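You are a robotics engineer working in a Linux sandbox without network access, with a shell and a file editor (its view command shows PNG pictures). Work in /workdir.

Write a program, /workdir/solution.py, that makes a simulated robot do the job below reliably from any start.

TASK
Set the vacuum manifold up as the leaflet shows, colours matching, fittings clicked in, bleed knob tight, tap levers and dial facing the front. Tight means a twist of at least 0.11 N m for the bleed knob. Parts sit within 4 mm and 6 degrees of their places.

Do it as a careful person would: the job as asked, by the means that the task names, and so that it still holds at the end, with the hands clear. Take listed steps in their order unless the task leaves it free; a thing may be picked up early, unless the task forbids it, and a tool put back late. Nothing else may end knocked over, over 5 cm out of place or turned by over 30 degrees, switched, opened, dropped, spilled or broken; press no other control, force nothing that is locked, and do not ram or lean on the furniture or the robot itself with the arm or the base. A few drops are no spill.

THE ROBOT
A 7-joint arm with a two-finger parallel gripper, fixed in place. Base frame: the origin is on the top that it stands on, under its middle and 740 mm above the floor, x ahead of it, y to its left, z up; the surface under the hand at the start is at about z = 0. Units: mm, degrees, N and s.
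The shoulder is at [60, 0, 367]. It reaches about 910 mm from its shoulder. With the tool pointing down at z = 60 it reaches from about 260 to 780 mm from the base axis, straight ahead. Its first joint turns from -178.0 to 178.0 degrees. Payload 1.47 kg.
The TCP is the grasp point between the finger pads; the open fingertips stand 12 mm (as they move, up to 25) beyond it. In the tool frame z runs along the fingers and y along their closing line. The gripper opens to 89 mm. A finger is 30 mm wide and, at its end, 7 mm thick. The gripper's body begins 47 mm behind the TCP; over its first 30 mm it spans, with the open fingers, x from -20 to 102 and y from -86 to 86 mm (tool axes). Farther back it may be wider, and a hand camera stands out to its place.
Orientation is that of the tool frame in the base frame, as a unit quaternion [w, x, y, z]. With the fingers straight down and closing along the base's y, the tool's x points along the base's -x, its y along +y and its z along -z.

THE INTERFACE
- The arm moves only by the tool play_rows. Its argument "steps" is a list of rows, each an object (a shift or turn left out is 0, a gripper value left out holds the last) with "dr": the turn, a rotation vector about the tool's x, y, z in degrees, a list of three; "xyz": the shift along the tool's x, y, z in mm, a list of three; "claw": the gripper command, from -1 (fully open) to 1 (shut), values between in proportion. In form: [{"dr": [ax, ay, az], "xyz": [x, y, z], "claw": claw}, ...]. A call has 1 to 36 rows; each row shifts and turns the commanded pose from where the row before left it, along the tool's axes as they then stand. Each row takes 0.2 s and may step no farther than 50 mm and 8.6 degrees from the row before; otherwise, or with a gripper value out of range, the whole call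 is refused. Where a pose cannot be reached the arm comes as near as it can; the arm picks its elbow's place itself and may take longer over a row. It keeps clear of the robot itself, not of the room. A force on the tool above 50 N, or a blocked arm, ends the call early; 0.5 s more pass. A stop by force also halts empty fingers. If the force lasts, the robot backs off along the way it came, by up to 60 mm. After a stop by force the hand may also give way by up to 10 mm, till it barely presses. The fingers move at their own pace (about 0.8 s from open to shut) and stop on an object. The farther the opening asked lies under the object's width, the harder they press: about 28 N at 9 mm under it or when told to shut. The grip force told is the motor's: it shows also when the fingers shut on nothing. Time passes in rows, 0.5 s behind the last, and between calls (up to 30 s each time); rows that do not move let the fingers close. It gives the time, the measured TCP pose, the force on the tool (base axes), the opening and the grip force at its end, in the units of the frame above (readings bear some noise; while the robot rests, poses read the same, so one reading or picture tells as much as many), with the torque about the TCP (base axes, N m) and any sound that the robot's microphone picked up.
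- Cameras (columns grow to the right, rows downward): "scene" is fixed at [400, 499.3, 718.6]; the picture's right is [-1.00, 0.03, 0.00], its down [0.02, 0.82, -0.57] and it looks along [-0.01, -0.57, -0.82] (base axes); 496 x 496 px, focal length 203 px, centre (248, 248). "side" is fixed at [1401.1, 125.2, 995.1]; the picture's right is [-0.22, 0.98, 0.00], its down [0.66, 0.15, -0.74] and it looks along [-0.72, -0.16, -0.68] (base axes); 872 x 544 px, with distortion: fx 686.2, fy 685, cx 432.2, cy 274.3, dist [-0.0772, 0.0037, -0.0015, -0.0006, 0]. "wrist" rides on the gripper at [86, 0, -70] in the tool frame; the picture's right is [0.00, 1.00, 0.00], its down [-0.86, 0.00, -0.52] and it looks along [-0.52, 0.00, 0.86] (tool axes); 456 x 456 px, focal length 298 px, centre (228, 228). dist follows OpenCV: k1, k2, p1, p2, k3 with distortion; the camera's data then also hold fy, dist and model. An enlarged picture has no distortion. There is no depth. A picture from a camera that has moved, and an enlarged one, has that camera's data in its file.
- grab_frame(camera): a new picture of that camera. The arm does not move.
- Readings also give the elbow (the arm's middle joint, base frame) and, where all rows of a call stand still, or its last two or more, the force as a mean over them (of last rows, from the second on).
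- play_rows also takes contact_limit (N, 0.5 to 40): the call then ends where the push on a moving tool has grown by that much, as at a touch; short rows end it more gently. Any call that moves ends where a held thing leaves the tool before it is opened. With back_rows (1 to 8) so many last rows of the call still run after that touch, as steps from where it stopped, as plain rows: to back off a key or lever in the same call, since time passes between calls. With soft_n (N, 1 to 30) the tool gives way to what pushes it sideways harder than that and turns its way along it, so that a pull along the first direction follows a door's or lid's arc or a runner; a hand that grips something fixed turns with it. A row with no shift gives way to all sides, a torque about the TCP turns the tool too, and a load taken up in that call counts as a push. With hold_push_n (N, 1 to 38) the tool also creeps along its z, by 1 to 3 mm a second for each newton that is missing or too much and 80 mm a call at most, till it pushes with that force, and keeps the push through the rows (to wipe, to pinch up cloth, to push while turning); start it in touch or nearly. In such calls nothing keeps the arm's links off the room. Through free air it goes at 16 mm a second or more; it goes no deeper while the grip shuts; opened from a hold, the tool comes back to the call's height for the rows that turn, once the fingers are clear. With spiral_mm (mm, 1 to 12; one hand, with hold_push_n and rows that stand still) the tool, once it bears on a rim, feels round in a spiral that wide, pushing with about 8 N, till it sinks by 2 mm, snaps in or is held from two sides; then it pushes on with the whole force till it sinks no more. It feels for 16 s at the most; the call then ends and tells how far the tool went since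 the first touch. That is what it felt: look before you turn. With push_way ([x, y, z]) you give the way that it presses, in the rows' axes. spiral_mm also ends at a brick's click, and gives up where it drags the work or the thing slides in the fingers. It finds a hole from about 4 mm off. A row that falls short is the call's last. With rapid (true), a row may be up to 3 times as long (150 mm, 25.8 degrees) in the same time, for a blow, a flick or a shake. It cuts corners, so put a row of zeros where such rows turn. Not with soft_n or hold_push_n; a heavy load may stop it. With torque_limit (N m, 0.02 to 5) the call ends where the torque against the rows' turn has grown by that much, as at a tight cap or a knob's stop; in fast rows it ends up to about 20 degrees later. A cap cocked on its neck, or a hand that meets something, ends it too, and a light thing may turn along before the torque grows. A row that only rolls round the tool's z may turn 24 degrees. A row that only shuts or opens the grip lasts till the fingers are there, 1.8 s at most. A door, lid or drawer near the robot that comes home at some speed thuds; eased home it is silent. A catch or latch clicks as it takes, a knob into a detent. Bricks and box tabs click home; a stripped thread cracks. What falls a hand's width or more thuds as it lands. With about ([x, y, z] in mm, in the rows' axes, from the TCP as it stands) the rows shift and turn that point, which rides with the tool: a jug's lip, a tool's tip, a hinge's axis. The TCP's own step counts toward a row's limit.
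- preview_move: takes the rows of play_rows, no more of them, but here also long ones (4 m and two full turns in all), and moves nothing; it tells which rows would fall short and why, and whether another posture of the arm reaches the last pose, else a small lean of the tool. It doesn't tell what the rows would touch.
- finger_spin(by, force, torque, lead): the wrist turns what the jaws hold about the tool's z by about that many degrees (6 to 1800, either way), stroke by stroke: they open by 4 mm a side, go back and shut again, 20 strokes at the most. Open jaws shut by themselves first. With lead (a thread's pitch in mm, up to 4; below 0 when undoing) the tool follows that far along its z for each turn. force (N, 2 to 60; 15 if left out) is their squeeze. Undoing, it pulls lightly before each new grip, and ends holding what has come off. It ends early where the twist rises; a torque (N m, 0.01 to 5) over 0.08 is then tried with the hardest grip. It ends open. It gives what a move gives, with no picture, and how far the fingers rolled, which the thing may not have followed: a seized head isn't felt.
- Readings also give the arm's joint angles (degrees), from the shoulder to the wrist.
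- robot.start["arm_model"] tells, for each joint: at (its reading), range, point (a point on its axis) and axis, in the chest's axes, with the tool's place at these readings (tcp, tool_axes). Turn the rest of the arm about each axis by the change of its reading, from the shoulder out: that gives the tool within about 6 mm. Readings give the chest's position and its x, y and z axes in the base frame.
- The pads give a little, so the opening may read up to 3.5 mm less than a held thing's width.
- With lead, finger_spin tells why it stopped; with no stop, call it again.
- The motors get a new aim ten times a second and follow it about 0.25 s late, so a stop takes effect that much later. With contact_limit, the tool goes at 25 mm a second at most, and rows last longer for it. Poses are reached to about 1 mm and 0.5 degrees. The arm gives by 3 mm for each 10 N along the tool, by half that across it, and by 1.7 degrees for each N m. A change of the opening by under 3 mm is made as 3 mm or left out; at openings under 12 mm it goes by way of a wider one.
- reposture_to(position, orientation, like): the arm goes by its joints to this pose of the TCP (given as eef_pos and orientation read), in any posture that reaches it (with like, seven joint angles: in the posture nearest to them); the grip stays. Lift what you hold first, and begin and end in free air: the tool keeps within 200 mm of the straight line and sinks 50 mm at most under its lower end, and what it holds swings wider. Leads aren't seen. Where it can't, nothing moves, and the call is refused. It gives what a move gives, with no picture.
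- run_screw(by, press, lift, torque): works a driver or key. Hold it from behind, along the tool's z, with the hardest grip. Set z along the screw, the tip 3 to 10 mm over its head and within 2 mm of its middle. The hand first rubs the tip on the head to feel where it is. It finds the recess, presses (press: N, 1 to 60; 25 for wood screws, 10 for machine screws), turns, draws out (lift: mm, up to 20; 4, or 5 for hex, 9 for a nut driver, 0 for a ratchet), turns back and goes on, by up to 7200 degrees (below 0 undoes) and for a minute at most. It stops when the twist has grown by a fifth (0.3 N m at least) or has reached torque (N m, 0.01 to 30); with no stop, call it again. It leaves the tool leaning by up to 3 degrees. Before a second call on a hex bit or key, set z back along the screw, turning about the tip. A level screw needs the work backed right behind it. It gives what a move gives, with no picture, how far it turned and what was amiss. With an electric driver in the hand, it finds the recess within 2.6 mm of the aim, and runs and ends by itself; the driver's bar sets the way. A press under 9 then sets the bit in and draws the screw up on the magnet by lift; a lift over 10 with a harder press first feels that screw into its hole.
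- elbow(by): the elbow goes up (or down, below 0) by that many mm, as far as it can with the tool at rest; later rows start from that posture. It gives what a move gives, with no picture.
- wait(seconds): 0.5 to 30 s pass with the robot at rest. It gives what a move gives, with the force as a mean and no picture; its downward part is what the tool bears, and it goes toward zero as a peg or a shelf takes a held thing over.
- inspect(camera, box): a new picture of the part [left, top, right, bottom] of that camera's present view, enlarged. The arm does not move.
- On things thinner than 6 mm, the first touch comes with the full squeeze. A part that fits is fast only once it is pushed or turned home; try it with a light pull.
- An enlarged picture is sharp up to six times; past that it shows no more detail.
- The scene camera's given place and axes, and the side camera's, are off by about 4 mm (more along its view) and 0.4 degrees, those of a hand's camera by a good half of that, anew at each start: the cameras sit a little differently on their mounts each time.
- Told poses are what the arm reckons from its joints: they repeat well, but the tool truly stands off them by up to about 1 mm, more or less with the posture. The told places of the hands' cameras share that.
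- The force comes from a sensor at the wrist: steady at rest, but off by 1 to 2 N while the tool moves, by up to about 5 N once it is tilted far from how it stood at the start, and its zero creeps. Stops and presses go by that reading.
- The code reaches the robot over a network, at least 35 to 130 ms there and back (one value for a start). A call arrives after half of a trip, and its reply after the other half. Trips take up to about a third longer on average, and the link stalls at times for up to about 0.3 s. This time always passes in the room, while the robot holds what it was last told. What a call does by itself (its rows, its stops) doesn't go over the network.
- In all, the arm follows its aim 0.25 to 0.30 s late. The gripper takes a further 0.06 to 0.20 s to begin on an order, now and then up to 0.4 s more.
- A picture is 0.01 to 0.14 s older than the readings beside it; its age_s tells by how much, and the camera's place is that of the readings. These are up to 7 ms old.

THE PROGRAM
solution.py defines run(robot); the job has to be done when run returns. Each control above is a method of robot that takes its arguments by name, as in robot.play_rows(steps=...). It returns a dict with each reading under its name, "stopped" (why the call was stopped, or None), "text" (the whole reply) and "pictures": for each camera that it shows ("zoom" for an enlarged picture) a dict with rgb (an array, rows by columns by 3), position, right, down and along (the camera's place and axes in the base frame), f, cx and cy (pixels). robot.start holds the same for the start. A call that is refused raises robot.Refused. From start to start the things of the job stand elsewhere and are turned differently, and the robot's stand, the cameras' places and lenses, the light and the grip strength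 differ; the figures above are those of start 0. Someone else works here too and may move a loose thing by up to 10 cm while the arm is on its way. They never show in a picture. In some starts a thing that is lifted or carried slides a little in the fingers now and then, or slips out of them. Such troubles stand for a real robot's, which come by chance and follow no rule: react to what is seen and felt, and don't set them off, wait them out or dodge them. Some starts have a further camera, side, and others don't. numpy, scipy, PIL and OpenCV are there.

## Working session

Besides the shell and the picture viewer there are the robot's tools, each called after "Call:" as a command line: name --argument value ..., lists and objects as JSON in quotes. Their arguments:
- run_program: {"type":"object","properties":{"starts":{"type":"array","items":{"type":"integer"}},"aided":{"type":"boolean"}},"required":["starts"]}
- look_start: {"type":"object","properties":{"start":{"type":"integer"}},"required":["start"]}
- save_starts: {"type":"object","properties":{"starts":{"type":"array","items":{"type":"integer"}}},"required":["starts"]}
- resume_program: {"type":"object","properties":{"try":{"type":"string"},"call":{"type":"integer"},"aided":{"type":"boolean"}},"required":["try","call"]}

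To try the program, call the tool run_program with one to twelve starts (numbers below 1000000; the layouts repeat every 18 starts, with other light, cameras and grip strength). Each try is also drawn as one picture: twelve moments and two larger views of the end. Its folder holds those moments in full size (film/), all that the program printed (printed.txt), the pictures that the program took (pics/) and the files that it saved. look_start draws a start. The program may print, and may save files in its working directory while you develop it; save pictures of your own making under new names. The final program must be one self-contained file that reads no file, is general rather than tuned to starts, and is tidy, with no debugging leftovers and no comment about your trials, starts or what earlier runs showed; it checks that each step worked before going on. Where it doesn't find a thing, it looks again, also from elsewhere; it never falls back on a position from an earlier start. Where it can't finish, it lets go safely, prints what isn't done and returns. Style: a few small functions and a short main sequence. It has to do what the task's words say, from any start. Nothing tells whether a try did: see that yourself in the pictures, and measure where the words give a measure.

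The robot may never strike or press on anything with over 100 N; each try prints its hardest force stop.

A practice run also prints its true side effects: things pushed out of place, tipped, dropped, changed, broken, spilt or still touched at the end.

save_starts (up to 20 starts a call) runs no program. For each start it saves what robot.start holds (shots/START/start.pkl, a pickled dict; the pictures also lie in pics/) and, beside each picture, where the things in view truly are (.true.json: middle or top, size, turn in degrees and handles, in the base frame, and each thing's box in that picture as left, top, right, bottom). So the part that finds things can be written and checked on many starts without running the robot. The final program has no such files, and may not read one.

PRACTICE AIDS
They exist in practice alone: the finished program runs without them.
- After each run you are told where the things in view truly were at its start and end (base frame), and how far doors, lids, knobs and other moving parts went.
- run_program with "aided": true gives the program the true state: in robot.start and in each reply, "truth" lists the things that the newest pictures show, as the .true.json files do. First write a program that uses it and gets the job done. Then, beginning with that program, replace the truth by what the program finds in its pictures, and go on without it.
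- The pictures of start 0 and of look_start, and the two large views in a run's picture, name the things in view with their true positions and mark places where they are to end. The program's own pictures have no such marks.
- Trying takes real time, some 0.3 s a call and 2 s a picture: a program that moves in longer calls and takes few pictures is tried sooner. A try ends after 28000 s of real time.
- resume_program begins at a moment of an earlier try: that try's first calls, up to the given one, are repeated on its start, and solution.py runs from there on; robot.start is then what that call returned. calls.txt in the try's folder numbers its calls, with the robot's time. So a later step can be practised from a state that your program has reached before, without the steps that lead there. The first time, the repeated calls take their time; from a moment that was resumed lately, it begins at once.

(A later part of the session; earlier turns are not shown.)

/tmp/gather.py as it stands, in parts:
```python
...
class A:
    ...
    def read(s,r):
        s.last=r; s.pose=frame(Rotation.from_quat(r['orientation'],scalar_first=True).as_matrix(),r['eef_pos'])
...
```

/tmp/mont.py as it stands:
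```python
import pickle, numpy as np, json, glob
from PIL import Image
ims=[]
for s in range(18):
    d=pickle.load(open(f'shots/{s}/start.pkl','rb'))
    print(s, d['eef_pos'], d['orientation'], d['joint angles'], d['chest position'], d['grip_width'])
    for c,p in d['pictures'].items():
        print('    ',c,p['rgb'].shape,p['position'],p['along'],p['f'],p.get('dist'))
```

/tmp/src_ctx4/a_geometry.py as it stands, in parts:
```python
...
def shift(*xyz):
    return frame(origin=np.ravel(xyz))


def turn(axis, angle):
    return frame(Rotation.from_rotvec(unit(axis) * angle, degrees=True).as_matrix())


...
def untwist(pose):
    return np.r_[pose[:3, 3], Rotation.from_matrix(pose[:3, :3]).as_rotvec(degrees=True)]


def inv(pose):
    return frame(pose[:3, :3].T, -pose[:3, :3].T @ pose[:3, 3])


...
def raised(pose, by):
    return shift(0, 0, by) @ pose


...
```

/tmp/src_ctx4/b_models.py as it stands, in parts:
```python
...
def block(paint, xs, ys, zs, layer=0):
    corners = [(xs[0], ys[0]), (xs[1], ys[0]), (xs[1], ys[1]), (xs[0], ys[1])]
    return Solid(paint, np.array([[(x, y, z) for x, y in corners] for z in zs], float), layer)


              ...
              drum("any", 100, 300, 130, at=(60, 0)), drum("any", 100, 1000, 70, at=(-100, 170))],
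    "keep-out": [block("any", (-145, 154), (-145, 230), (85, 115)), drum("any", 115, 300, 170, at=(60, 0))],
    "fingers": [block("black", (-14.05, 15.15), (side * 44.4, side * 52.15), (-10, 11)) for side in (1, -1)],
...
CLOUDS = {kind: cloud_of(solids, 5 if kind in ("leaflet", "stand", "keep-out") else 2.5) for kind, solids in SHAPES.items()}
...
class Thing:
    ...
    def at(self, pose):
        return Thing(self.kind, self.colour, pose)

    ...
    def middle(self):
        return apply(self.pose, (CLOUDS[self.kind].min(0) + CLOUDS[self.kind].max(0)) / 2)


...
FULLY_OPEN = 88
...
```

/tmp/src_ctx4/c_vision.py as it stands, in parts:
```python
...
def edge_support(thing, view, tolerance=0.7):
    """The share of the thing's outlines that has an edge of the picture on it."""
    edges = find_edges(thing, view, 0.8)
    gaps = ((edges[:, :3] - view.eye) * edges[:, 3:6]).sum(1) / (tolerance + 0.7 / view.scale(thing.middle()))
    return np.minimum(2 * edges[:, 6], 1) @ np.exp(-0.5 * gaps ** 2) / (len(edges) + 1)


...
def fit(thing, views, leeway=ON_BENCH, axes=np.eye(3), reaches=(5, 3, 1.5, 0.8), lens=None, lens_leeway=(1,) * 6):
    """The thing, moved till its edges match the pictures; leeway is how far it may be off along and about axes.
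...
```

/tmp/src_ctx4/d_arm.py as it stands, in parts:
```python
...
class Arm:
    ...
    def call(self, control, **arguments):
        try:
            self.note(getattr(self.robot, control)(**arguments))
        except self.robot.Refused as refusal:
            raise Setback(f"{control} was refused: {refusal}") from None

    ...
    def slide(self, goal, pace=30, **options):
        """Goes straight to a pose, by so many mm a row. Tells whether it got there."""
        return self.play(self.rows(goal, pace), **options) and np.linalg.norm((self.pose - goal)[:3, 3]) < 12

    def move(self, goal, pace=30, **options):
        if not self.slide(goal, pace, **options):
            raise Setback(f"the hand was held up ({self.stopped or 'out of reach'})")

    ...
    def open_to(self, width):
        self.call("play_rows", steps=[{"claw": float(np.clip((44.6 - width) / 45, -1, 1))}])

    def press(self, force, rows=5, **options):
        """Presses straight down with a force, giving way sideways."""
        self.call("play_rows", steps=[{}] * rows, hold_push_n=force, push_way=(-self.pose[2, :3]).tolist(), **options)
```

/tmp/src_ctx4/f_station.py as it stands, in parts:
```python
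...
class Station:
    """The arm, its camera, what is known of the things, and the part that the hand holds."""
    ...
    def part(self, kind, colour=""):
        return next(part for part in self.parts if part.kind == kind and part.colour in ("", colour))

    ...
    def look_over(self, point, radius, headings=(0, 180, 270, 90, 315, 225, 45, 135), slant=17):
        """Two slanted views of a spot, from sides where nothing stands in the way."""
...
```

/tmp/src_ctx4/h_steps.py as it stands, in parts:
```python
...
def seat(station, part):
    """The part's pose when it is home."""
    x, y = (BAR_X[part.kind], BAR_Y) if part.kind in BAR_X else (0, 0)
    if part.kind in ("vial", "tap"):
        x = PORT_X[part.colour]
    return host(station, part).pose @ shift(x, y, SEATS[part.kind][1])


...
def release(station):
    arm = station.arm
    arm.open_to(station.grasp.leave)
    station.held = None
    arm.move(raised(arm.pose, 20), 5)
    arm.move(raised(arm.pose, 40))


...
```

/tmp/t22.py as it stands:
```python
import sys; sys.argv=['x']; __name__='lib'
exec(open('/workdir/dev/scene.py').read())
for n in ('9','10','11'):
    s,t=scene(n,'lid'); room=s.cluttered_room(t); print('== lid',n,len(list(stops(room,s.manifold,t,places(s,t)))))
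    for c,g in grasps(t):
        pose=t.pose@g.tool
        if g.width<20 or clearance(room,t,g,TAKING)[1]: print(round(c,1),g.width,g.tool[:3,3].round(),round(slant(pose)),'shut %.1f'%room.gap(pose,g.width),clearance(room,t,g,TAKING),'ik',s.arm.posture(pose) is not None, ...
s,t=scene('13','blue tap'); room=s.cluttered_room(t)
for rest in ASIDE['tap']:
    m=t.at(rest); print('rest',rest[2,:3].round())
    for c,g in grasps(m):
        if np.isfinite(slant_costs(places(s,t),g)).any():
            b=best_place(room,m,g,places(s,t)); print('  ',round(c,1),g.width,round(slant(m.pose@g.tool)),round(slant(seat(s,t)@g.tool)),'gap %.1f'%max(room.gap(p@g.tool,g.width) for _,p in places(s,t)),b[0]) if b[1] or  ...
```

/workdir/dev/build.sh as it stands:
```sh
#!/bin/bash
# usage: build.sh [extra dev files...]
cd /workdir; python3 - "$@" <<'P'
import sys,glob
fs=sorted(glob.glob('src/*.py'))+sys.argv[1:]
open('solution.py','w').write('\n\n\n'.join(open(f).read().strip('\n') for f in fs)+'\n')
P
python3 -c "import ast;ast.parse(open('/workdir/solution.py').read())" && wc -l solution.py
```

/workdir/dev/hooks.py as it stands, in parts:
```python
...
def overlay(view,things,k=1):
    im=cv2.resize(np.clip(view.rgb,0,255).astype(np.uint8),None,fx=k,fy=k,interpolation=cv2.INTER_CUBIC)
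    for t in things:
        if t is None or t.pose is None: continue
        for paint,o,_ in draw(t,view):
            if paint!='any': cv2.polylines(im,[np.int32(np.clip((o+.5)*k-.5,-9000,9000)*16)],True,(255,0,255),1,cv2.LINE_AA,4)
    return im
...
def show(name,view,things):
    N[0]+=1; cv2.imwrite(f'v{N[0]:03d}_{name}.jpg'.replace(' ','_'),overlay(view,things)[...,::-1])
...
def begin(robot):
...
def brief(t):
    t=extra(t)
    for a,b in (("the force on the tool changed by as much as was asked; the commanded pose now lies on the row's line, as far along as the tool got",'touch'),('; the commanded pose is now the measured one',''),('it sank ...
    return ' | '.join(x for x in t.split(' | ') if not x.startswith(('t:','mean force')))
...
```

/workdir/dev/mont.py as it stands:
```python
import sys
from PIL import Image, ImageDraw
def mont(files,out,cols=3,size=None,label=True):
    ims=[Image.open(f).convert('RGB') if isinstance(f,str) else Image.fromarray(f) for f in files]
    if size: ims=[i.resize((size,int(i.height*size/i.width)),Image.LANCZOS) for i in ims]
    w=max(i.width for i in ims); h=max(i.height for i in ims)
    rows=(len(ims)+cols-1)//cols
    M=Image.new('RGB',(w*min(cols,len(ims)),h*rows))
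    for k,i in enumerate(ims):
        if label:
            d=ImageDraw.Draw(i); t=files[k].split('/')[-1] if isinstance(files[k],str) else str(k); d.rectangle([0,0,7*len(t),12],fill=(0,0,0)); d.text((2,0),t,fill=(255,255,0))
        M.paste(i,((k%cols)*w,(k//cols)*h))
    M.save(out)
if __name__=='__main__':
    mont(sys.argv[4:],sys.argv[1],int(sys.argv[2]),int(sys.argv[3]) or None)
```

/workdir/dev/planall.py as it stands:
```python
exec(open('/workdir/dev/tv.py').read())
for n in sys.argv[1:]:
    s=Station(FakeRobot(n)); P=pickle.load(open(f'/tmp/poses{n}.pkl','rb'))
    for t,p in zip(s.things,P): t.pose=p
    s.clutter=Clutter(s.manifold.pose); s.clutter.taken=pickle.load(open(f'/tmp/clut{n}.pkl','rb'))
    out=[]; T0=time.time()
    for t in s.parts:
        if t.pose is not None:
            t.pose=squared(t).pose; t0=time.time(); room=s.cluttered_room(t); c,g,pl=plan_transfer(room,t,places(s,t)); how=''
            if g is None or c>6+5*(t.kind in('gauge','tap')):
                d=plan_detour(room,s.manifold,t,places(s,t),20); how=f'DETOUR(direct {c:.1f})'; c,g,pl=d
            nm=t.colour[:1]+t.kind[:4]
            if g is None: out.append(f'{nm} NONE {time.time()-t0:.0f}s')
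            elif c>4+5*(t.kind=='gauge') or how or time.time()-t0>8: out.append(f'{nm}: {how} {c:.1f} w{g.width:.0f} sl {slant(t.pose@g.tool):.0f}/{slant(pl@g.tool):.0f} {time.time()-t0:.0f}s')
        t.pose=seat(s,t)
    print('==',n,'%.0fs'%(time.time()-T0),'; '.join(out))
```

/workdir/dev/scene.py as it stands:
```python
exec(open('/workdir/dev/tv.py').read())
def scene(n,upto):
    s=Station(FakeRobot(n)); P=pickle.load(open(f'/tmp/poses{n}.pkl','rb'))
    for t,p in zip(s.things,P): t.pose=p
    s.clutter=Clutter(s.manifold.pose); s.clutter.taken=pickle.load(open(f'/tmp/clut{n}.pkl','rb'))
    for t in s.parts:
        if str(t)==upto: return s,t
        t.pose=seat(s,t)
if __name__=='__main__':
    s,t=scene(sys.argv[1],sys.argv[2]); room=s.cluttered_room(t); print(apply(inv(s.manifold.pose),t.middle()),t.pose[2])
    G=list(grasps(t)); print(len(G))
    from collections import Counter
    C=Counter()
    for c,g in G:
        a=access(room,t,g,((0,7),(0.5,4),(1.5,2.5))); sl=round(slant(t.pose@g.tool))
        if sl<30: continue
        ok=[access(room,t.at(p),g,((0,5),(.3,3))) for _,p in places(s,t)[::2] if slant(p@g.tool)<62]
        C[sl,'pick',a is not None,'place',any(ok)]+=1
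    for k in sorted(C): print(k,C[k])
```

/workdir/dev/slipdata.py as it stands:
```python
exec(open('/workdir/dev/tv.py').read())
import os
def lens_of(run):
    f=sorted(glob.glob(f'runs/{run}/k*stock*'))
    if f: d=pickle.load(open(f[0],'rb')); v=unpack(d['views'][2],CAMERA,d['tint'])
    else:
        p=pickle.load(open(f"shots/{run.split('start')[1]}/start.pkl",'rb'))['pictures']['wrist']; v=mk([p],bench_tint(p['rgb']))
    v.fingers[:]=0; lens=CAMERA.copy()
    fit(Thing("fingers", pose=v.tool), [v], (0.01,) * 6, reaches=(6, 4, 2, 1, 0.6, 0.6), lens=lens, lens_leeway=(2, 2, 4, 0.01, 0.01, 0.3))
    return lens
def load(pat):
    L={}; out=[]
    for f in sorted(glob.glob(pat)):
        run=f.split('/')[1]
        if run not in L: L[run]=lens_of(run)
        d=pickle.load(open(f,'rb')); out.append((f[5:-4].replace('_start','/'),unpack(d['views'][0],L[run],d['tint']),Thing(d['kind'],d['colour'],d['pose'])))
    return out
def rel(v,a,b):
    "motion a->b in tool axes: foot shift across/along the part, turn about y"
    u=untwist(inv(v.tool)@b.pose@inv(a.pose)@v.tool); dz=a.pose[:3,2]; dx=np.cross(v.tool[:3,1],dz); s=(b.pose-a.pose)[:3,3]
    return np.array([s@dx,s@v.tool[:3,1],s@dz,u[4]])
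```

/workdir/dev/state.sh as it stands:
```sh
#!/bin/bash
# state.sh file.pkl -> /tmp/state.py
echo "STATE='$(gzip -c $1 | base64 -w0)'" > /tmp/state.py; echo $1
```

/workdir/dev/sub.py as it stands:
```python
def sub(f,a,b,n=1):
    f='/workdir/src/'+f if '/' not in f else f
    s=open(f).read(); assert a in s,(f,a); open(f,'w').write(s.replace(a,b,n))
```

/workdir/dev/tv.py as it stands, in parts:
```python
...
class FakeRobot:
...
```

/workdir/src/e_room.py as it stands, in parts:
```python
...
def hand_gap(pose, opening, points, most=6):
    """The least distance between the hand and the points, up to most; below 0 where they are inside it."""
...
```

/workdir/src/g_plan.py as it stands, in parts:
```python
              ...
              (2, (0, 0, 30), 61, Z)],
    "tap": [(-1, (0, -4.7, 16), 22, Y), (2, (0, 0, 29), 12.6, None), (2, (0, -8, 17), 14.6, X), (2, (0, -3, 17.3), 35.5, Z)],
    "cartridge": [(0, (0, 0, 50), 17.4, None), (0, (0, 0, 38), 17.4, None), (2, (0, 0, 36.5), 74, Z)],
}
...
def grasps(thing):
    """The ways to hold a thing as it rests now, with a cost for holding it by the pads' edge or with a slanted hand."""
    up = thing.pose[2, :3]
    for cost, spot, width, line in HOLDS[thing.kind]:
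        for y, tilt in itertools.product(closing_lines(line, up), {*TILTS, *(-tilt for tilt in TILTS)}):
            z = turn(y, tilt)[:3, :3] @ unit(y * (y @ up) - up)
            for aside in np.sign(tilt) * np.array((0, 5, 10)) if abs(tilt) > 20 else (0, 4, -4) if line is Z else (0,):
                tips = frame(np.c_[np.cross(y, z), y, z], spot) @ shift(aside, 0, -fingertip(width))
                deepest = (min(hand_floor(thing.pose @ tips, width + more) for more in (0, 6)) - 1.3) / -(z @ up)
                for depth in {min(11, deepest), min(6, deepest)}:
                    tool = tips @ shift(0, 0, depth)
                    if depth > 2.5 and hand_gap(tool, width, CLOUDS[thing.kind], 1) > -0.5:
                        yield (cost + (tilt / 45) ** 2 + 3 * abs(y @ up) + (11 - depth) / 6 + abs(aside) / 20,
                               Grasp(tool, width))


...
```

```bash
cd /workdir; sed -i "s/for n in ('9','10','11'):/for n in ('11',):/; s/if g.width<20 or clearance/if (g.width<20 and slant(pose)<5) or clearance/" /tmp/t22.py; OMP_NUM_THREADS=1 timeout 300 python3 -u /tmp/t22.py | cut -c1-150 | head -60
```

```text
== lid 11 0
6.8 13.5 [36. -0. 58.] 0 shut -0.4 (inf, None) ik True True inf 0.015017694549351387
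6.8 13.5 [36. -0. 58.] 0 shut -0.4 (inf, None) ik True True inf 0.10723279673595149
6.8 13.5 [-36.  -0.  58.] 0 shut -0.1 (inf, None) ik True False inf 0.010963883217561725
6.8 13.5 [-36.  -0.  58.] 0 shut -0.1 (inf, None) ik True False inf 0.11923611073024354
rest [1. 0. 0.]
   1.3 22 30 60 gap -2.7 inf
   1.3 22 30 60 gap -2.7 inf
rest [ 0. -1.  0.]
   3.2 14.6 30 60 gap 3.0 2.9144354039376337
   3.3 14.6 30 60 gap 3.1 2.886563166576748
   3.8 14.6 38 52 gap 4.3 2.1169771284254106
   3.8 14.6 38 52 gap 0.9 9.285198913917728
   3.8 14.6 38 52 gap 4.3 1.9835835362507857
   3.8 14.6 38 52 gap 0.9 9.125509939898528
   4.3 14.6 45 45 gap 6.0 1.4140471439616706
   3.7 14.6 45 45 gap 0.8 9.070329797224458
   4.1 14.6 45 45 gap 1.9 5.497079999257886
   4.0 14.6 52 38 gap 1.2 6.5279231763034655
   4.4 14.6 52 38 gap 2.3 2.1044758654391202
   4.7 14.6 52 38 gap 1.6 7.1201207289930695
   4.4 14.6 60 30 gap 2.3 1.9737268466670128
   4.9 14.6 60 30 gap 4.5 1.00173947307588
   5.1 14.6 60 30 gap 3.6 2.5213515458169113
   3.2 14.6 30 60 gap 3.0 2.7664598544896917
   3.3 14.6 30 60 gap 3.1 2.7386228084671798
rest [-1. -0.  0.]
   1.3 22 30 60 gap -2.7 inf
   1.3 22 30 60 gap -2.7 inf
```

```bash
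cd /workdir; python3 - <<'E'
exec(open('/workdir/dev/sub.py').read())
sub('g_plan.py','''            for aside in np.sign(tilt) * np.array((0, 5, 10)) if abs(tilt) > 20 else (0, 4, -4) if line is Z else (0,):
''','''            asides = (0, 6, 10, 12) if abs(tilt) > 20 else (0,) if up[2] > 0.98 else (0, 4, -4, 10, -10)
            for aside in np.copysign(1, tilt) * np.array(asides):
''')
sub('g_plan.py','''    "tap": [(-1, (0, -4.7, 16), 22, Y), (2, (0, 0, 29), 12.6, None), (2, (0, -8, 17), 14.6, X), (2, (0, -3, 17.3), 35.5, Z)],
''','''    "tap": [(-1, (0, -4.7, 16), 22, Y), (0, (0, -4.7, 20), 22, Y), (2, (0, 0, 29), 12.6, None), (2, (0, -8, 17), 14.6, X),
            (2, (0, 0, 17.3), 35.5, Z)],
''')
sub('/workdir/dev/planall.py',"c,g,pl=d\n","c,g,pl=d if d[1] else (c,g,pl)\n")
sub('/workdir/dev/planall.py',"        if t.pose is not None:","        if t.pose is not None and t.kind not in __import__('os').environ.get('SKIP',''):")
E
export OMP_NUM_THREADS=1 SKIP=vial; (timeout 550 python3 -u dev/planall.py 1 2 5 8 > /tmp/pa.txt 2>&1 &  timeout 550 python3 -u dev/planall.py 11 13 15 > /tmp/pb.txt 2>&1; wait); cat /tmp/pa.txt /tmp/pb.txt | sed 's/DETOUR(direct inf)/D/g';  rm -f /tmp/m.png; K=2 timeout 200 python3 -u dev/why.py 11:lid "1:blue tap" "15:green cartridge" "5:nipple"
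```

```text
== 1 31s nipp:  5.9 w9 sl 53/38 1s; gaug: D 8.1 w40 sl 0/0 12s; btap NONE 7s
== 2 28s gaug: D 10.8 w40 sl 8/8 12s; btap:  4.5 w22 sl 60/30 0s; rcart:  4.5 w17 sl 45/45 1s; gcart:  4.7 w17 sl 46/45 1s; bcart:  4.6 w17 sl 53/48 2s
== 5 43s nipp NONE 9s; ycart: D 4.8 w17 sl 0/0 10s; bcart: D 4.5 w17 sl 8/8 10s
== 8 36s nipp: D 8.3 w47 sl 30/30 8s; gtap: D 9.6 w15 sl 8/8 5s; ycart: D 3.9 w17 sl 0/0 12s; bcart:  4.2 w17 sl 30/60 1s
== 11 76s lid NONE 3s; nipp: D 4.4 w16 sl 0/0 12s; gaug:  9.1 w40 sl 38/52 2s; ytap: D 8.1 w36 sl 0/0 7s; rcart: D 6.4 w17 sl 31/31 13s; ycart: D 4.7 w17 sl 15/15 9s; gcart: D 3.8 w17 sl 0/0 10s; bcart: D 4.2 w17 sl 8/8 11s
== 13 34s nipp:  5.2 w9 sl 46/45 1s; gaug: D 9.7 w40 sl 0/0 9s; btap: D 8.2 w36 sl 5/0 5s; bcart: D 5.0 w17 sl 10/10 10s
== 15 46s nipp: D 4.9 w9 sl 0/0 6s; ycart: D 7.5 w74 sl 0/0 10s; gcart: DETOUR(direct 8.4) 6.5 w17 sl 13/13 9s; bcart: D 5.1 w17 sl 8/8 12s
11:lid at [-185.  -66.   32.] r 241 up [ 0. -0.  1.] {'shut': 226, 'open': 9} best gap 6.0
1:blue tap at [ 308. -203.   11.] r 573 up [-0. -1.  0.] {'open': 2, 'shut': 183} best gap 2.0
15:green cartridge at [354.  63.   9.] r 756 up [1. 0. 0.] {'open': 59, 'ik': 46, 'shut': 133} best gap 6.0
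5:nipple at [ 86. 103.   8.] r 629 up [ 1. -0.  0.] {'shut': 288, 'open': 8} best gap 2.1
```

View /tmp/m.png

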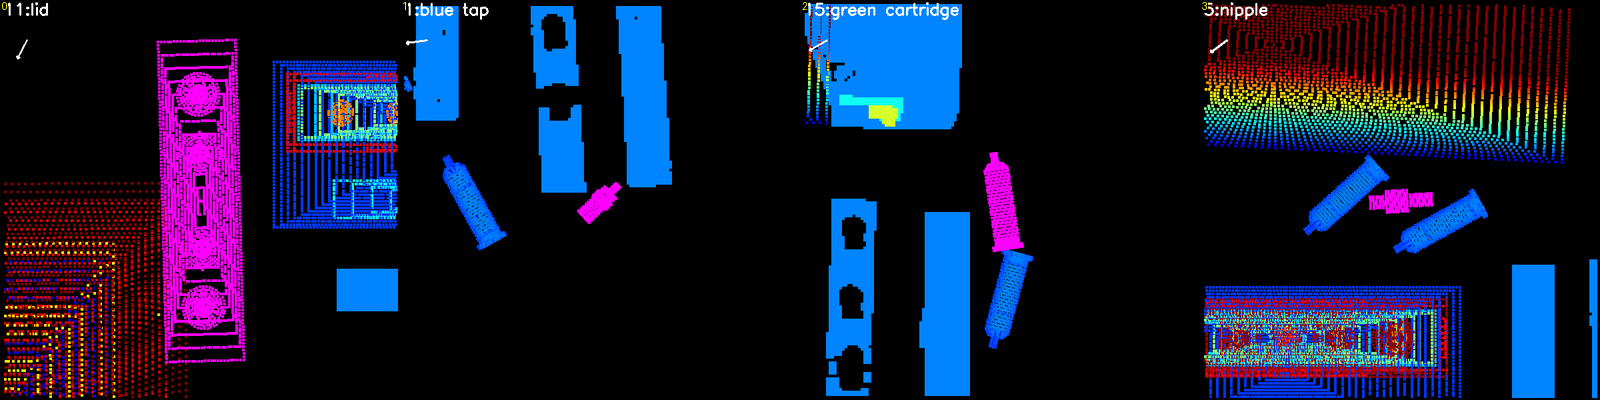

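```bash
cd /workdir
ls runs/029_start10/state*knob*; dev/state.sh runs/029_start10/state_04*knob_over*.pkl
cat > /tmp/exp.py <<'E'
def run(robot):
    st=begin(robot); arm=st.arm; part=st.held; place=seat(st,part)
    base=arm.pose.copy(); g=st.grasp.tool
    off=lambda: (arm.pose@inv(g)-place)[:3,3]
    base=shift(-off()*(1,1,0))@base
    print('start',off())
    for j in range(-3,4):
        row=[]
        for i in range(-3,4):
            goal=shift(.6*i,.6*j,9.5-4-7)@base
            arm.slide(goal,2,contact_limit=8)
            arm.slide(raised(goal,-8),1,contact_limit=3); o=off(); row.append('%4.1f,%4.1f:%3.1f'%tuple(o))
            arm.slide(raised(arm.pose,9.5-o[2]),2,contact_limit=8)
        print(' '.join(row))
    print(arm.width)
    for d in ((2,0),(-1,2),(-1.5,-1.5)):
        goal=shift(*d,9.5-4-7)@base; arm.slide(goal,2,contact_limit=8); arm.slide(raised(goal,-8),1,contact_limit=3); print('touch',off(),arm.force)
        arm.press(2,5); print(' press',off(),arm.force)
        v=-np.r_[d,0]/4
        for k in range(7):
            try: arm.call('play_rows',steps=[{'xyz':(v@arm.pose[:3,:3]/2).tolist()}]*2,hold_push_n=2,push_way=(-arm.pose[2,:3]).tolist(),contact_limit=8)
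            except Setback as e: print(e); arm.call('play_rows',steps=[{'xyz':(v@arm.pose[:3,:3]/2).tolist()}]*2,hold_push_n=2,push_way=(-arm.pose[2,:3]).tolist())
            print('  ',off(),arm.force,brief(arm.text)[:60])
            if off()[2]<6: break
        arm.press(1,5,soft_n=1); arm.slide(raised(arm.pose,9.5-off()[2]),2,contact_limit=8)
    for x in (250,):
      for z in (100,60,30):
        for yaw in (180,90):
            p=shift(330,0,z)@turn(Z,yaw)@turn(Y,180); q=shift(150,0,z)@turn(Z,yaw)@turn(Y,180)
    return
E
dev/build.sh dev/hooks.py /tmp/state.py /tmp/exp.py
```

```text
runs/029_start10/state_0391_knob.pkl
runs/029_start10/state_0417_knob_over.pkl
runs/029_start10/state_0417_knob_over.pkl
1641 solution.py
```

```bash
cd /workdir; python3 - <<'E'
s=open('/tmp/exp.py').read()
s=s[:s.index('    for x in (250,)')]+'''    arm.move(raised(arm.pose,150))
    for z,yaw in ((58,-90),(58,90),(30,0)):
        p=shift(110,370,z)@turn(Z,yaw)@turn(Y,180); ch=untwist(inv(arm.pose)@p)
        rows=[{'xyz':ch[:3].tolist(),'dr':ch[3:].tolist()}]+[{'xyz':(np.array([0,-5.,0])@p[:3,:3]).tolist()}]*32
        print(z,yaw,p[:3,0].round(),robot.preview_move(steps=rows)['text'][:330])
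'''
open('/tmp/exp.py','w').write(s)
E
dev/build.sh dev/hooks.py /tmp/state.py /tmp/exp.py
```

```text
1641 solution.py
```

Call:
resume_program --try "029_start10" --call 417

```text
start 10: the program ran to its end; ended at 766 s after 187 calls; force stops 2, the hardest at 50 N; side effects: sm bleed is still touched; picture: runs/033_start10/film.png
truly, at the start (base frame, mm): vial carrier middle [95.0, 314.0, 38.0], turned 86.0 degrees; manifold lid middle [209.0, 236.0, 22.0], turned 90.0 degrees; red vial middle [377.0, 379.0, 30.0], turned -71.0 degrees; yellow vial middle [624.0, 375.0, 30.0], turned -143.0 degrees; green vial middle [511.0, 389.0, 30.0], turned -71.0 degrees; blue vial middle [618.0, -4.0, 30.0], turned -177.0 degrees; red tap middle [650.0, 311.0, 28.0], turned 0.0 degrees; red cartridge middle [557.0, 112.0, 9.0], turned 107.0 degrees; yellow tap middle [650.0, 259.0, 28.0], turned 0.0 degrees; yellow cartridge middle [697.0, 376.0, 9.0], turned -157.0 degrees; green tap middle [650.0, 207.0, 28.0], turned 0.0 degrees; green cartridge middle [690.0, 127.0, 9.0], turned 120.0 degrees; blue tap middle [650.0, 155.0, 28.0], turned 0.0 degrees; blue cartridge middle [440.0, 381.0, 9.0], turned 156.0 degrees; brass hose nipple middle [518.0, 345.0, 8.0], turned 149.0 degrees; small dial gauge middle [647.0, 93.0, 11.0], turned 68.0 degrees
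truly, at the end (base frame, mm): vial carrier middle [398.0, 279.0, 55.0], turned 179.0 degrees; manifold lid middle [398.0, 276.0, 99.0], turned -2.0 degrees; red vial middle [478.0, 276.0, 51.0], turned 67.0 degrees; yellow vial middle [435.0, 278.0, 51.0], turned 156.0 degrees; green vial middle [362.0, 280.0, 51.0], turned -31.0 degrees; blue vial middle [318.0, 282.0, 51.0], turned -114.0 degrees; red tap middle [650.0, 311.0, 28.0], turned 0.0 degrees; red cartridge middle [557.0, 112.0, 9.0], turned 107.0 degrees; yellow tap middle [650.0, 259.0, 28.0], turned 0.0 degrees; yellow cartridge middle [697.0, 376.0, 9.0], turned -157.0 degrees; green tap middle [650.0, 207.0, 28.0], turned 0.0 degrees; green cartridge middle [690.0, 127.0, 9.0], turned 120.0 degrees; blue tap middle [650.0, 155.0, 28.0], turned 0.0 degrees; blue cartridge middle [440.0, 381.0, 9.0], turned 156.0 degrees; brass hose nipple middle [515.0, 348.0, 8.0], turned 145.0 degrees; small dial gauge middle [647.0, 93.0, 11.0], turned 68.0 degrees
 2.3:6.9  0.4, 1.5:7.1  0.8, 1.6:7.0  0.0, 2.1:8.9  0.7, 1.6:6.9  0.8, 1.7:6.8  2.5, 2.0:7.2
27.6
touch [2.14 0.76 7.15] [-0.1  1.4  0.4]
 press [2.34 0.76 7.05] [-2.2  2.2  4.6]
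   [2.19 0.71 7.15] [-0.5  3.2  1.6] stops so far: 2, the hardest at 50 N
   [2.19 0.71 7.15] [-0.3  3.1  1.7] stops so far: 2, the hardest at 50 N
   [2.14 0.66 7.05] [1.2 2.2 2.1] stops so far: 2, the hardest at 50 N
   [1.89 0.81 7.05] [3.3 2.9 1.1] stops so far: 2, the hardest at 50 N
   [1.89 0.81 7.05] [3.5 2.9 1.1] stops so far: 2, the hardest at 50 N
   [1.89 0.81 7.05] [3.5 2.7 1.3] stops so far: 2, the hardest at 50 N
   [1.84 0.86 7.05] [4.5 3.1 2.2] stops so far: 2, the hardest at 50 N
touch [-1.11  2.11  7.15] [-0.3  0.6  0.5]
 press [-0.76  2.26  7.05] [-0.3  0.5  2.5]
   [-0.81  2.21  7.15] [0.  0.8 0.5] stops so far: 2, the hardest at 50 N
   [-0.76  2.16  7.05] [-1.1  1.4  2.6] stops so far: 2, the hardest at 50 N
   [-0.61  2.11  7.05] [-0.9  1.3  2.6] stops so far: 2, the hardest at 50 N
   [0.19 0.61 6.85] [-0.4  0.2  3.2] stops so far: 2, the hardest at 50 N
   [0.09 0.51 6.85] [0.1 0.4 0.6] stops so far: 2, the hardest at 50 N
   [0.59 0.91 7.15] [0.7 1.  3. ] stops so far: 2, the hardest at 50 N
   [0.74 0.66 7.05] [1.8 2.7 2.3] stops so far: 2, the hardest at 50 N
touch [-1.11 -1.19  7.15] [0.  0.5 1.1]
 press [-1.61 -1.29  7.35] [-0.5  0.4  3.2]
   [-0.76 -0.94  7.15] [-0.2  0.5  0.6] stops so far: 2, the hardest at 50 N
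   [-0.41 -0.79  7.05] [-0.1  0.6  2.9] stops so far: 2, the hardest at 50 N
   [0.09 0.31 7.25] [1.8 1.1 0.9] stops so far: 2, the hardest at 50 N
   [0.09 0.31 7.25] [0.4 0.3 3.3] stops so far: 2, the hardest at 50 N
   [0.04 0.26 7.25] [-2.  -0.5  1.9] stops so far: 2, the hardest at 50 N
   [0.04 0.26 7.15] [-2.1 -0.4  1.8] stops so far: 2, the hardest at 50 N
   [0.14 0.26 7.15] [-3.4 -0.9  2.3] stops so far: 2, the hardest at 50 N
58 -90 [-0.  1. -0.] would fall short: row 29, 30, 31, 32, 33 (row 29: the arm would meet the robot's body; short by 4.0 mm and 0.0 degrees; no clear posture reaches the last pose from here)
58 90 [-0. -1. -0.] would fall short: row 27, 28, 29, 30, 31, 32, 33 (row 27: the arm would meet the robot's body; short by 4.0 mm and 0.0 degrees; no clear posture reaches the last pose from here)
30 0 [-1.  0. -0.] would fall short: row 20, 21, 22, 23, 24, 25, 26, 27, 28, 29, 30, 31, 32, 33 (row 20: the arm would meet the robot's body; short by 8.0 mm and 0.0 degrees; no clear posture reaches the last pose from here)
```

```bash
cd /workdir; head -9 runs/033_start10/printed.txt; python3 - <<'E'
exec(open('/workdir/dev/tv.py').read())
s=Station(FakeRobot(0)); st=np.asfortranarray(CLOUDS['stand'],np.float32); ko=np.asfortranarray(CLOUDS['keep-out'],np.float32)
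for z,yaw,row in ((58,-90,29),(58,90,27),(30,0,20)):
    y=370-5*(row-1)+4; p=shift(110,y,z)@turn(Z,yaw)@turn(Y,180); print(y,hand_gap(p,27,st,60),hand_gap(p,27,ko,60))
E
```

```text
start [ 0.14  0.96 11.35]
-2.1,-1.8:7.2 -1.5,-2.3:6.7 -1.3,-1.9:6.8 -0.9,-2.4:7.7  0.5,-1.9:7.4  0.7,-1.8:7.2  1.5,-1.7:7.5
-2.3,-1.4:7.5 -0.9,-1.8:8.4 -0.1,-1.8:8.5  0.2,-1.5:7.7  0.9,-1.4:7.4  1.1,-1.1:7.4  1.9,-1.0:7.2
-1.4,-1.1:7.3 -1.2,-0.8:7.2  1.6,-1.3:7.2 -0.7,-0.6:7.3 -1.4,-0.6:8.3  1.7,-0.2:7.5  1.5,-0.1:7.4
-1.2,-0.6:7.2 -0.9,-0.3:7.4 -0.7, 0.2:7.4  0.3, 0.3:6.8  0.9, 0.4:7.4  1.9, 0.2:7.8  1.9,-0.0:8.7
-1.8, 0.5:7.5 -0.7, 0.7:7.5 -0.7, 0.7:7.5  0.5, 1.3:7.1  0.7, 0.4:6.9  1.2, 0.8:6.8  1.5, 0.4:7.9
-1.1, 1.0:7.3 -0.4, 1.7:7.5  0.7, 1.4:7.2  0.6, 0.8:7.2  0.5, 1.5:7.3  1.3, 1.6:9.0  1.4, 0.9:6.8
-1.2, 2.3:6.9  0.4, 1.5:7.1  0.8, 1.6:7.0  0.0, 2.1:8.9  0.7, 1.6:6.9  0.8, 1.7:6.8  2.5, 2.0:7.2
27.6
234 4.0 -8.0
244 5.0 -10.0
279 0.0 -5.521110534667969
```

```bash
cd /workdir
python3 - <<'E'
exec(open('/workdir/dev/sub.py').read())
sub('b_models.py','block("any", (-145, 154), (-145, 230), (85, 115))','block("any", (-137, 146), (-137, 222), (85, 107))')
E
cat dev/kview.py; cat /tmp/t10.py | head -50; ls runs/029_start*/k*knob*; grep -n "50 N\|force" runs/029_start10/printed.txt | head -3
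```

```text
exec(open('/workdir/dev/tv.py').read())
def K(f):
    d=pickle.load(open(f,'rb')); vs=[unpack(p,d['lens'],d['tint']) for p in d['views']]; return d,vs,Thing(d['kind'],d['colour'],d['pose'])
if __name__=='__main__':
    ims=[]
    for f in sys.argv[2:]:
        d,vs,t=K(f)
        for v in vs:
            im=overlay(v,[t]); im=cv2.resize(im,(456,456),interpolation=cv2.INTER_AREA); cv2.putText(im,f.split('start')[1][:-4],(30,12),0,.45,(255,255,0),1); ims.append(im)
    mont(ims,'/tmp/m.png',int(sys.argv[1]),None if int(sys.argv[1])<4 else 380)
exec(open('/workdir/dev/slipdata.py').read())
EX=float(__import__("os").environ.get("EX",0)); LW=float(sys.argv[1]); TOL=float(sys.argv[2]); PEN=float(sys.argv[3]); MARGIN=float(sys.argv[4])
def in_hand(part,view):
    view.colour_blind=True
    tool=view.tool; axes=tool[:3,:3]; pads=apply(tool,(0,0,13)); across=view.pose[:3,1]
    firm=fit(part,[view],(.1,.05,.1,.05,.05,.05),axes,(1.5,.8))
    def merit(o):
        c=untwist(inv(frame(axes,pads))@o.pose@inv(part.pose)@frame(axes,pads))
        return edge_support(o,view,TOL)*likeness(o,view)[0]**EX-PEN*np.sum((c/(5,5,5,10,10,10))**2)
    opts=[]
    for a,d in itertools.product((-12,-6,0,6,12),(-4,0,4)):
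        o=part.at(shift(d*across)@about(pads,turn(axes[:,1],a))@part.pose)
        o=fit(o,[view],(LW,.05,LW,.3,2*LW,.5),axes,(3,1.5,.8)); opts.append((merit(o),o))
    s,best=ranked(opts)[0]; f=merit(firm)
    return (best if s>f*(1+MARGIN)+.02 else firm),f,s
rng=np.random.default_rng(0); R={}
data=load('runs/029*/k*_held_*')+load('runs/027*/k*_held_*')+load('runs/025*/k*_held_*')
for name,v,t in data:
    v.colour_blind=True
    ref=fit(t,[v],(.3,.3,.3,.05,.05,.05),v.tool[:3,:3],(3,1.5,.8)); t0=time.time()
    o,f,s=in_hand(ref,v); line=f'{name[4:]:30s} {f:.2f} {s:.2f} {rel(v,ref,o)[[0,2,3]].round(1)}'
    real=abs(rel(v,ref,o)).max()>1.5
    for k in range(2):
        pads=apply(v.tool,(0,0,13)); p=ref.at(shift(v.tool[:3,:3]@(rng.uniform(-4,4,3)*(1,0,1)))@about(pads,turn(v.tool[:3,1],rng.uniform(-12,12)))@ref.pose)
        o2,f,s=in_hand(p,v); e=rel(v,ref,o2); line+=f' | {e[[0,2,3]].round(1)}'
        if not real: R.setdefault(t.kind,[]).append(e)
    if len(sys.argv)>5 or real: print(line,'%.1fs'%((time.time()-t0)/3))
for k,e in R.items(): e=np.abs(e); print(k,len(e),'median',np.median(e,0)[[0,2,3]],'80%',np.percentile(e,80,axis=0)[[0,2,3]],'max',e.max(0)[[0,2,3]])
runs/029_start10/k0411_grip_knob.pkl
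runs/029_start10/k0416_held_knob.pkl
runs/029_start15/k0328_grip_knob.pkl
runs/029_start15/k0336_held_knob.pkl
runs/029_start17/k2071_grip_knob.pkl
runs/029_start17/k2076_held_knob.pkl
runs/029_start9/k0883_grip_knob.pkl
runs/029_start9/k0888_held_knob.pkl
```

```bash
cd /workdir; cat dev/slipdata.py; cat > /tmp/t23.py <<'E'
exec(open('/workdir/dev/slipdata.py').read())
ims=[]
for name,v,t in load('runs/029*/k*_held_knob*'):
    v.colour_blind=True
    o=fit(t,[v],(3,1,3,.3,2,.5),v.tool[:3,:3],(4,3,1.5,.8)); o2=fit(t,[v],(3,1,.05,.1,.1,.1),v.tool[:3,:3],(4,3,1.5,.8))
    print(name,rel(v,t,o).round(1),rel(v,t,o2).round(1),[round(edge_support(x,v,.25),2) for x in (t,o,o2)]); ims.append(overlay(v,[t]))
from PIL import Image
ims.append(np.array(Image.open(sorted(glob.glob('runs/033_start10/film/*'))[9]).convert('RGB')))
mont(ims[:4],'/tmp/m.png',4,456)
E
rm -f /tmp/m.png; python3 /tmp/t23.py; grep -n "" runs/033_start10/calls.txt | sed -n '415,420p'
```

```text
exec(open('/workdir/dev/tv.py').read())
import os
def lens_of(run):
    f=sorted(glob.glob(f'runs/{run}/k*stock*'))
    if f: d=pickle.load(open(f[0],'rb')); v=unpack(d['views'][2],CAMERA,d['tint'])
    else:
        p=pickle.load(open(f"shots/{run.split('start')[1]}/start.pkl",'rb'))['pictures']['wrist']; v=mk([p],bench_tint(p['rgb']))
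    v.fingers[:]=0; lens=CAMERA.copy()
    fit(Thing("fingers", pose=v.tool), [v], (0.01,) * 6, reaches=(6, 4, 2, 1, 0.6, 0.6), lens=lens, lens_leeway=(2, 2, 4, 0.01, 0.01, 0.3))
    return lens
def load(pat):
    L={}; out=[]
    for f in sorted(glob.glob(pat)):
        run=f.split('/')[1]
        if run not in L: L[run]=lens_of(run)
        d=pickle.load(open(f,'rb')); out.append((f[5:-4].replace('_start','/'),unpack(d['views'][0],L[run],d['tint']),Thing(d['kind'],d['colour'],d['pose'])))
    return out
def rel(v,a,b):
    "motion a->b in tool axes: foot shift across/along the part, turn about y"
    u=untwist(inv(v.tool)@b.pose@inv(a.pose)@v.tool); dz=a.pose[:3,2]; dx=np.cross(v.tool[:3,1],dz); s=(b.pose-a.pose)[:3,3]
    return np.array([s@dx,s@v.tool[:3,1],s@dz,u[4]])
029/10/k0416_held_knob [ 2.2  0.1 -1.2 -0.8] [ 0.6  0.1 -0.  -0. ] [np.float64(0.6), np.float64(0.85), np.float64(0.78)]
029/15/k0336_held_knob [ 1.2 -1.  -0.6 -1.2] [ 0.1 -0.9 -0.  -0. ] [np.float64(0.46), np.float64(0.8), np.float64(0.73)]
029/17/k2076_held_knob [ 2.5 -0.3 -0.6 -0.8] [ 1.7 -0.5 -0.  -0.1] [np.float64(0.21), np.float64(0.84), np.float64(0.81)]
029/9/k0888_held_knob [ 1.7 -0.1 -0.3 -0.5] [ 1.3 -0.1 -0.  -0.1] [np.float64(0.35), np.float64(0.85), np.float64(0.85)]
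415:415 556.5 s reposture_to
416:416 556.5 s inspect
417:417 559.9 s play_rows
418:418 560.9 s play_rows
419:419 562.5 s play_rows
420:420 563.5 s play_rows
```

View /tmp/m.png

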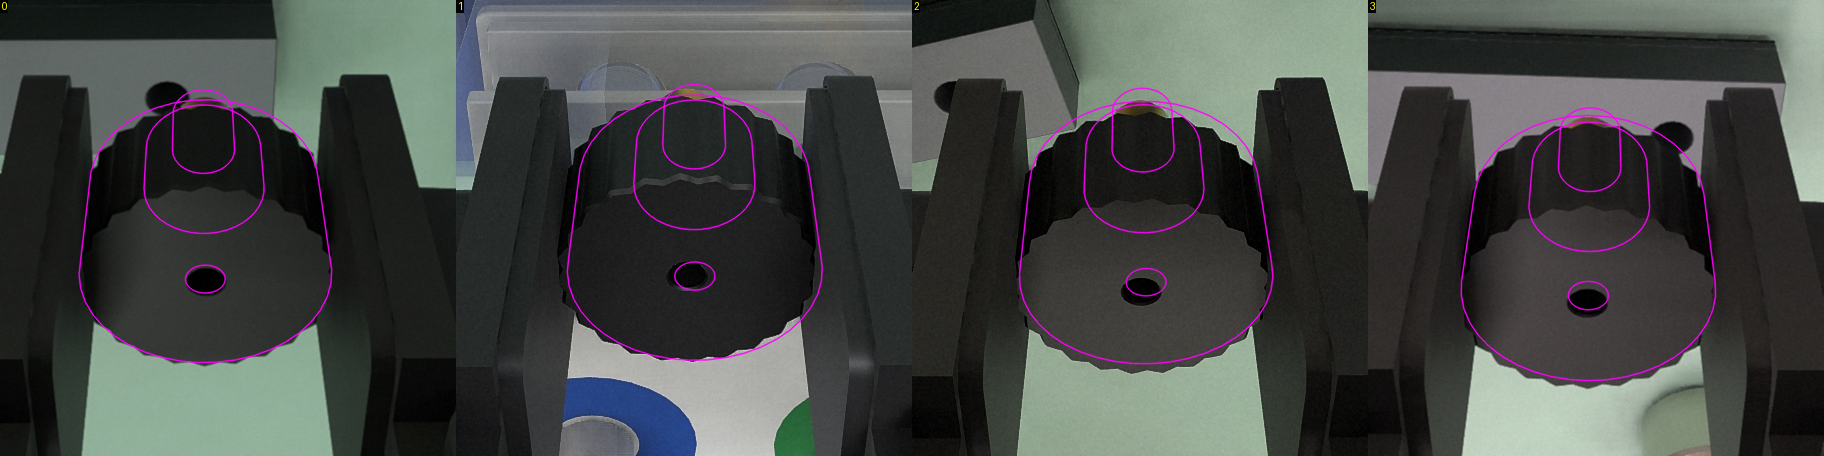

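```bash
cd /workdir; for r in 012 013 014 015 018 019 020 021 022; do if grep -q -i knob runs/${r}_start0/solution.py; then echo "== $r: $(sed -n '/^def run/,$p' runs/${r}_start0/solution.py | grep -c -i knob)"; fi; done; for r in 013 014 020 021 022; do echo "=== $r"; grep -v "^$" runs/${r}_start0/printed.txt | cut -c1-170 | head -16; done
```

```text
== 012: 1
== 013: 4
== 014: 4
== 015: 2
== 018: 1
== 019: 1
== 020: 0
== 021: 0
== 022: 0
=== 013
knob cost 0.3 slants 0 0
      firm [ 0.65 -0.35 -1.09 -0.03  0.03 -0.01] support 0.55
      slid [ 3.59  1.18 -3.7   0.12 -0.3  -0.01] support 0.65
    down [-0.43 -0.3   5.57] F [0.1 0.1 0.4] w 28.0 t: 470.6 | stopped in row 5: touch
hand yaw in manifold -179.67109963450702
    press [-0.43 -0.3   5.57] F [-1.9  0.8  5.2] w 28.0 t: 472.2 | mean force: [-1.93, 0.88, 5.57]
[0.04 0.   0.  ]
    spin [-0.32 -0.04  3.67] F [ 0.1 -0.2 -0.1] w 41.6 t: 477.4 | mean force: [-0.19, -0.16, 0.82] | fingers rolled: 20.0 | strokes: 1
[-0.09  0.29  1.9   0.16 -0.15 20.35] [0.04 0.03 0.  ] 
t: 477.4
eef_pos: [434.3, -166.3, 68.1]
orientation: [0.005, 0.819, 0.574, -0.002]
contact_force: [0.1, -0.2, -0.1]
mean force: [-0.19, -0.16, 0.82]
moment: [0.04, 0.03, 0.0]
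grip_width: 41.6
=== 014
gap [(-50, np.float64(-9.4), np.float64(-9.3)), (-40, np.float64(-5.5), np.float64(-5.5)), (-30, np.float64(-2.4), np.float64(-2.4)), (-20, np.float64(5.5), np.float64(3.
0 0.0 [0.05 0.   0.  ] t: 479.8 | mean force: [0.1, -0.01, -0.02] | fingers rolled: 40.0 | strokes: 1
3 0.1 [ 0.04 -0.04 -0.01] t: 503.1 | mean force: [0.09, -0.09, -0.06] | fingers rolled: 40.0 | strokes: 1
6 -0.1 [ 0.05 -0.01 -0.01] t: 526.4 | mean force: [0.15, -0.19, -0.41] | fingers rolled: 40.0 | strokes: 1
  height 4.059326140592127
9 -0.7 [-0.01  0.02  0.  ] t: 549.5 | mean force: [0.22, -0.06, -0.27] | fingers rolled: 40.0 | strokes: 1
12 -0.4 [ 0.01 -0.03  0.  ] t: 572.8 | mean force: [0.17, 0.17, -0.35] | fingers rolled: 40.0 | strokes: 1
15 -0.5 [ 0.01  0.   -0.01] t: 595.8 | mean force: [0.21, -0.04, -0.2] | fingers rolled: 40.0 | strokes: 1
  height 2.9997753466384083
18 -0.5 [0.01 0.   0.  ] t: 619.4 | mean force: [0.64, -0.05, -0.65] | fingers rolled: 40.0 | strokes: 1
21 -1.6 [ 0.02 -0.03  0.  ] t: 642.6 | mean force: [0.17, 0.02, -0.29] | fingers rolled: 40.0 | strokes: 1
24 -1.7 [ 0.   -0.02  0.  ] t: 665.7 | mean force: [0.36, 0.05, -0.47] | fingers rolled: 40.0 | strokes: 1
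  height 1.869189885537125
27 -2.0 [ 0.03 -0.04  0.  ] t: 689.1 | mean force: [0.0, 0.18, -0.42] | fingers rolled: 40.0 | strokes: 1
30 -2.2 [-0.02  0.01  0.  ] t: 712.2 | mean force: [0.06, 0.17, -0.39] | fingers rolled: 40.0 | strokes: 1
33 -2.1 [ 0.01 -0.01  0.  ] t: 735.1 | mean force: [0.16, 0.06, -0.66] | fingers rolled: 40.0 | strokes: 1
=== 020
    (0, 0) down [-0.7  -0.24  5.47] F [0.3 0.2 0.1] w 28.0 t: 471.3 | stopped in row 4: touch
    spiral [-1.2  -0.4   4.97] F [1.5 2.2 8.3] w 27.6 t: 488.6 | mean force: [-0.22, -0.22, 7.47] | the tool went since the first touch: [-0.2, 0.2, -0.6]
      rot [-0.24  0.52  1.22]
    (2, 0) down [-1.17 -0.35  4.97] F [-2.2  1.7  1.8] w 27.6 t: 494.5 | stopped in row 5: touch
    spiral [-1.47 -0.3   4.48] F [0.9 0.8 8.1] w 27.6 t: 511.6 | mean force: [0.23, -1.0, 7.18] | the tool went since the first touch: [-0.5, 0.6, -0.5]
      rot [-0.72 -0.13  0.57]
    (0, -2.5) down [2.39 1.98 4.67] F [-0.1 -0.4  0.2] w 27.6 t: 517.7 | stopped in row 6: touch
    spiral [-0.38 -0.65  3.27] F [-6.1 11.8 10.2] w 27.6 t: 534.8 | mean force: [-1.1, 0.37, 7.88] | the tool went since the first touch: [-0.9, 3.8, -1.4]
      rot [0.41 0.52 1.13]
    (-2.5, 2.5) down [-0.56 -3.43  3.67] F [ 0.  -0.1  0.3] w 27.6 t: 541.2 | stopped in row 6: touch
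    spiral [ 3.81 -0.07  2.77] F [ 7.3 10.6  7.1] w 27.2 t: 558.3 | mean force: [-0.42, -0.2, 7.65] | the tool went since the first touch: [0.5, -5.3, -1.1]
      rot [-0.24 -0.13  0.81]
    (6, 0) down [-2.74  5.44  3.17] F [-0.4 -0.1  0.1] w 27.2 t: 565.1 | stopped in row 7: touch
    spiral [-1.36  3.26  3.18] F [ 1.  -1.8  6.4] w 27.2 t: 582.4 | mean force: [-0.51, -0.24, 7.61] | the tool went since the first touch: [-3.5, 0.5, 0.0]
      rot [-0.48 -0.21  1.3 ]
       t: 585.5
=== 021
    (0, 0) down [-0.41 -0.1   3.36] F [-1.6  0.9  0.3] w 40.0 t: 1047.2 | stopped in row 8: touch
    spiral [-0.64 -0.03  3.55] F [-0.6  0.3  0.2] w 40.0 t: 1054.3 | mean force: [-1.98, 1.25, 6.72] | the tool went since the first touch: [-0.7, 0.4, 0.4] | stopped in 
      rot [-1.01 -0.2   2.57]
    (2, 0) down [ 1.88  0.84 13.27] F [-0.8  0.7  0.1] w 40.0 t: 1059.8 | stopped in row 3: touch
    spiral [-1.06  0.1   3.35] F [-1.1  0.8  1.4] w 40.0 t: 1067.2 | mean force: [-0.75, 0.65, 6.32] | the tool went since the first touch: [-3.3, 1.4, -9.9] | stopped in
      rot [-0.07  0.93 -0.09]
    (0, -2.5) down [ 1.87 -2.72 13.11] F [-0.8  0.9  0.3] w 40.0 t: 1072.8 | stopped in row 4: touch
    spiral [-0.8   0.84  3.66] F [-1.3  0.3  1.5] w 40.0 t: 1081.3 | mean force: [-1.69, 0.72, 6.38] | the tool went since the first touch: [0.0, 4.6, -9.7] | stopped in 
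      rot [-1.94  0.91  1.06]
    (-2.5, 2.5) down [-2.39  1.02 12.57] F [-1.   0.7  0.1] w 40.0 t: 1086.9 | stopped in row 4: touch
    spiral [-0.77  0.59  3.27] F [-1.2  0.7  2. ] w 40.0 t: 1090.5 | mean force: [-0.83, 0.87, 4.81] | the tool went since the first touch: [1.5, -0.8, -9.4] | stopped in
      rot [-0.07  0.42  0.22]
    (6, 0) down [ 5.58  3.19 12.58] F [-0.8  0.8  0.1] w 40.0 t: 1096.2 | stopped in row 4: touch
    spiral [ 3.54  1.4  12.36] F [ 0.3 -0.4  5.4] w 40.0 t: 1113.5 | mean force: [-0.88, 0.77, 6.95] | the tool went since the first touch: [-3.3, 0.0, -0.4]
      rot [-0.38  0.38  0.63]
       t: 1116.6
=== 022
(0, 0) [0.14 0.63 5.57] [ 0.7  0.3 -0.4] held 0.1 held 0.2 
(1, 0) [-0.18  1.74  7.07] [-0.1  2.2  0.8] held -0.2 held -0.2 
(2, 0) [2.49 0.19 7.27] [ 0.  -0.2  0.5] free 4.9 held 0.1 
(3, 0) [ 3.19 -0.01  7.27] [0.1 0.1 0.1] free 6.1 held 0.2 
(-1, 0) [-0.24 -0.66  8.18] [ 0.1 -0.4  0.5] held -0.3 held -0.3 
(-2, 0) [-1.81 -0.72  8.67] [ 0.5 -0.1  0.1] held -1.8 held -1.8 
(-3, 0) [-2.42 -0.12  8.77] [ 0.8 -0.3  0.3] held -2.4 held -2.5 
(0, 1) [0.34 0.93 9.17] [0.  0.  0.5] free 2.8 held -1.8 
Traceback (most recent call last):
  File "solution.py", line 1253, in run
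    arm.move(raised(goal,sunk+3),4); arm.move(raised(goal,sunk+3),4)
    ~~~~~~~~^^^^^^^^^^^^^^^^^^^^^^^
```

```bash
cd /workdir; cat > /tmp/exp.py <<'E'
def run(robot):
    st=begin(robot); arm=st.arm; part=st.held; place=seat(st,part); g=st.grasp.tool; M=st.manifold.pose
    off=lambda: M[:3,:3].T@(arm.pose@inv(g)-place)[:3,3]
    def touch(x,y):
        goal=place@shift(x,y,13)@g
        arm.slide(goal,3,contact_limit=8); arm.slide(raised(goal,-12),2,contact_limit=5); o=off(); f=arm.force.copy(); arm.press(5,5); o2=off()
        print((x,y),o,f,'| pressed',o2,arm.force,arm.width,brief(arm.text)[:60]); arm.press(1,5)
    def up(): arm.slide(raised(arm.pose,13-off()[2]),2,contact_limit=8)
    for p in ((-10,0),(10,0),(0,6),(0,0),(-10,0),(0,0)):
        up(); touch(*p)
    st.held.pose=arm.pose@inv(g); release(st); arm.open_to(FULLY_OPEN)
    views=st.look_over(part.middle(),35,(270,0),62)
    for v in views: show('knob',v,[st.manifold,part.at(place@shift(0,0,5.5))])
    f=fit(part,views,(4,4,3,3,3,1)); print(untwist(inv(place)@f.pose))
    raise SystemExit
E
sed -i 's/    raise SystemExit//' /tmp/exp.py; dev/build.sh dev/hooks.py /tmp/state.py /tmp/exp.py
```

```text
1625 solution.py
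```

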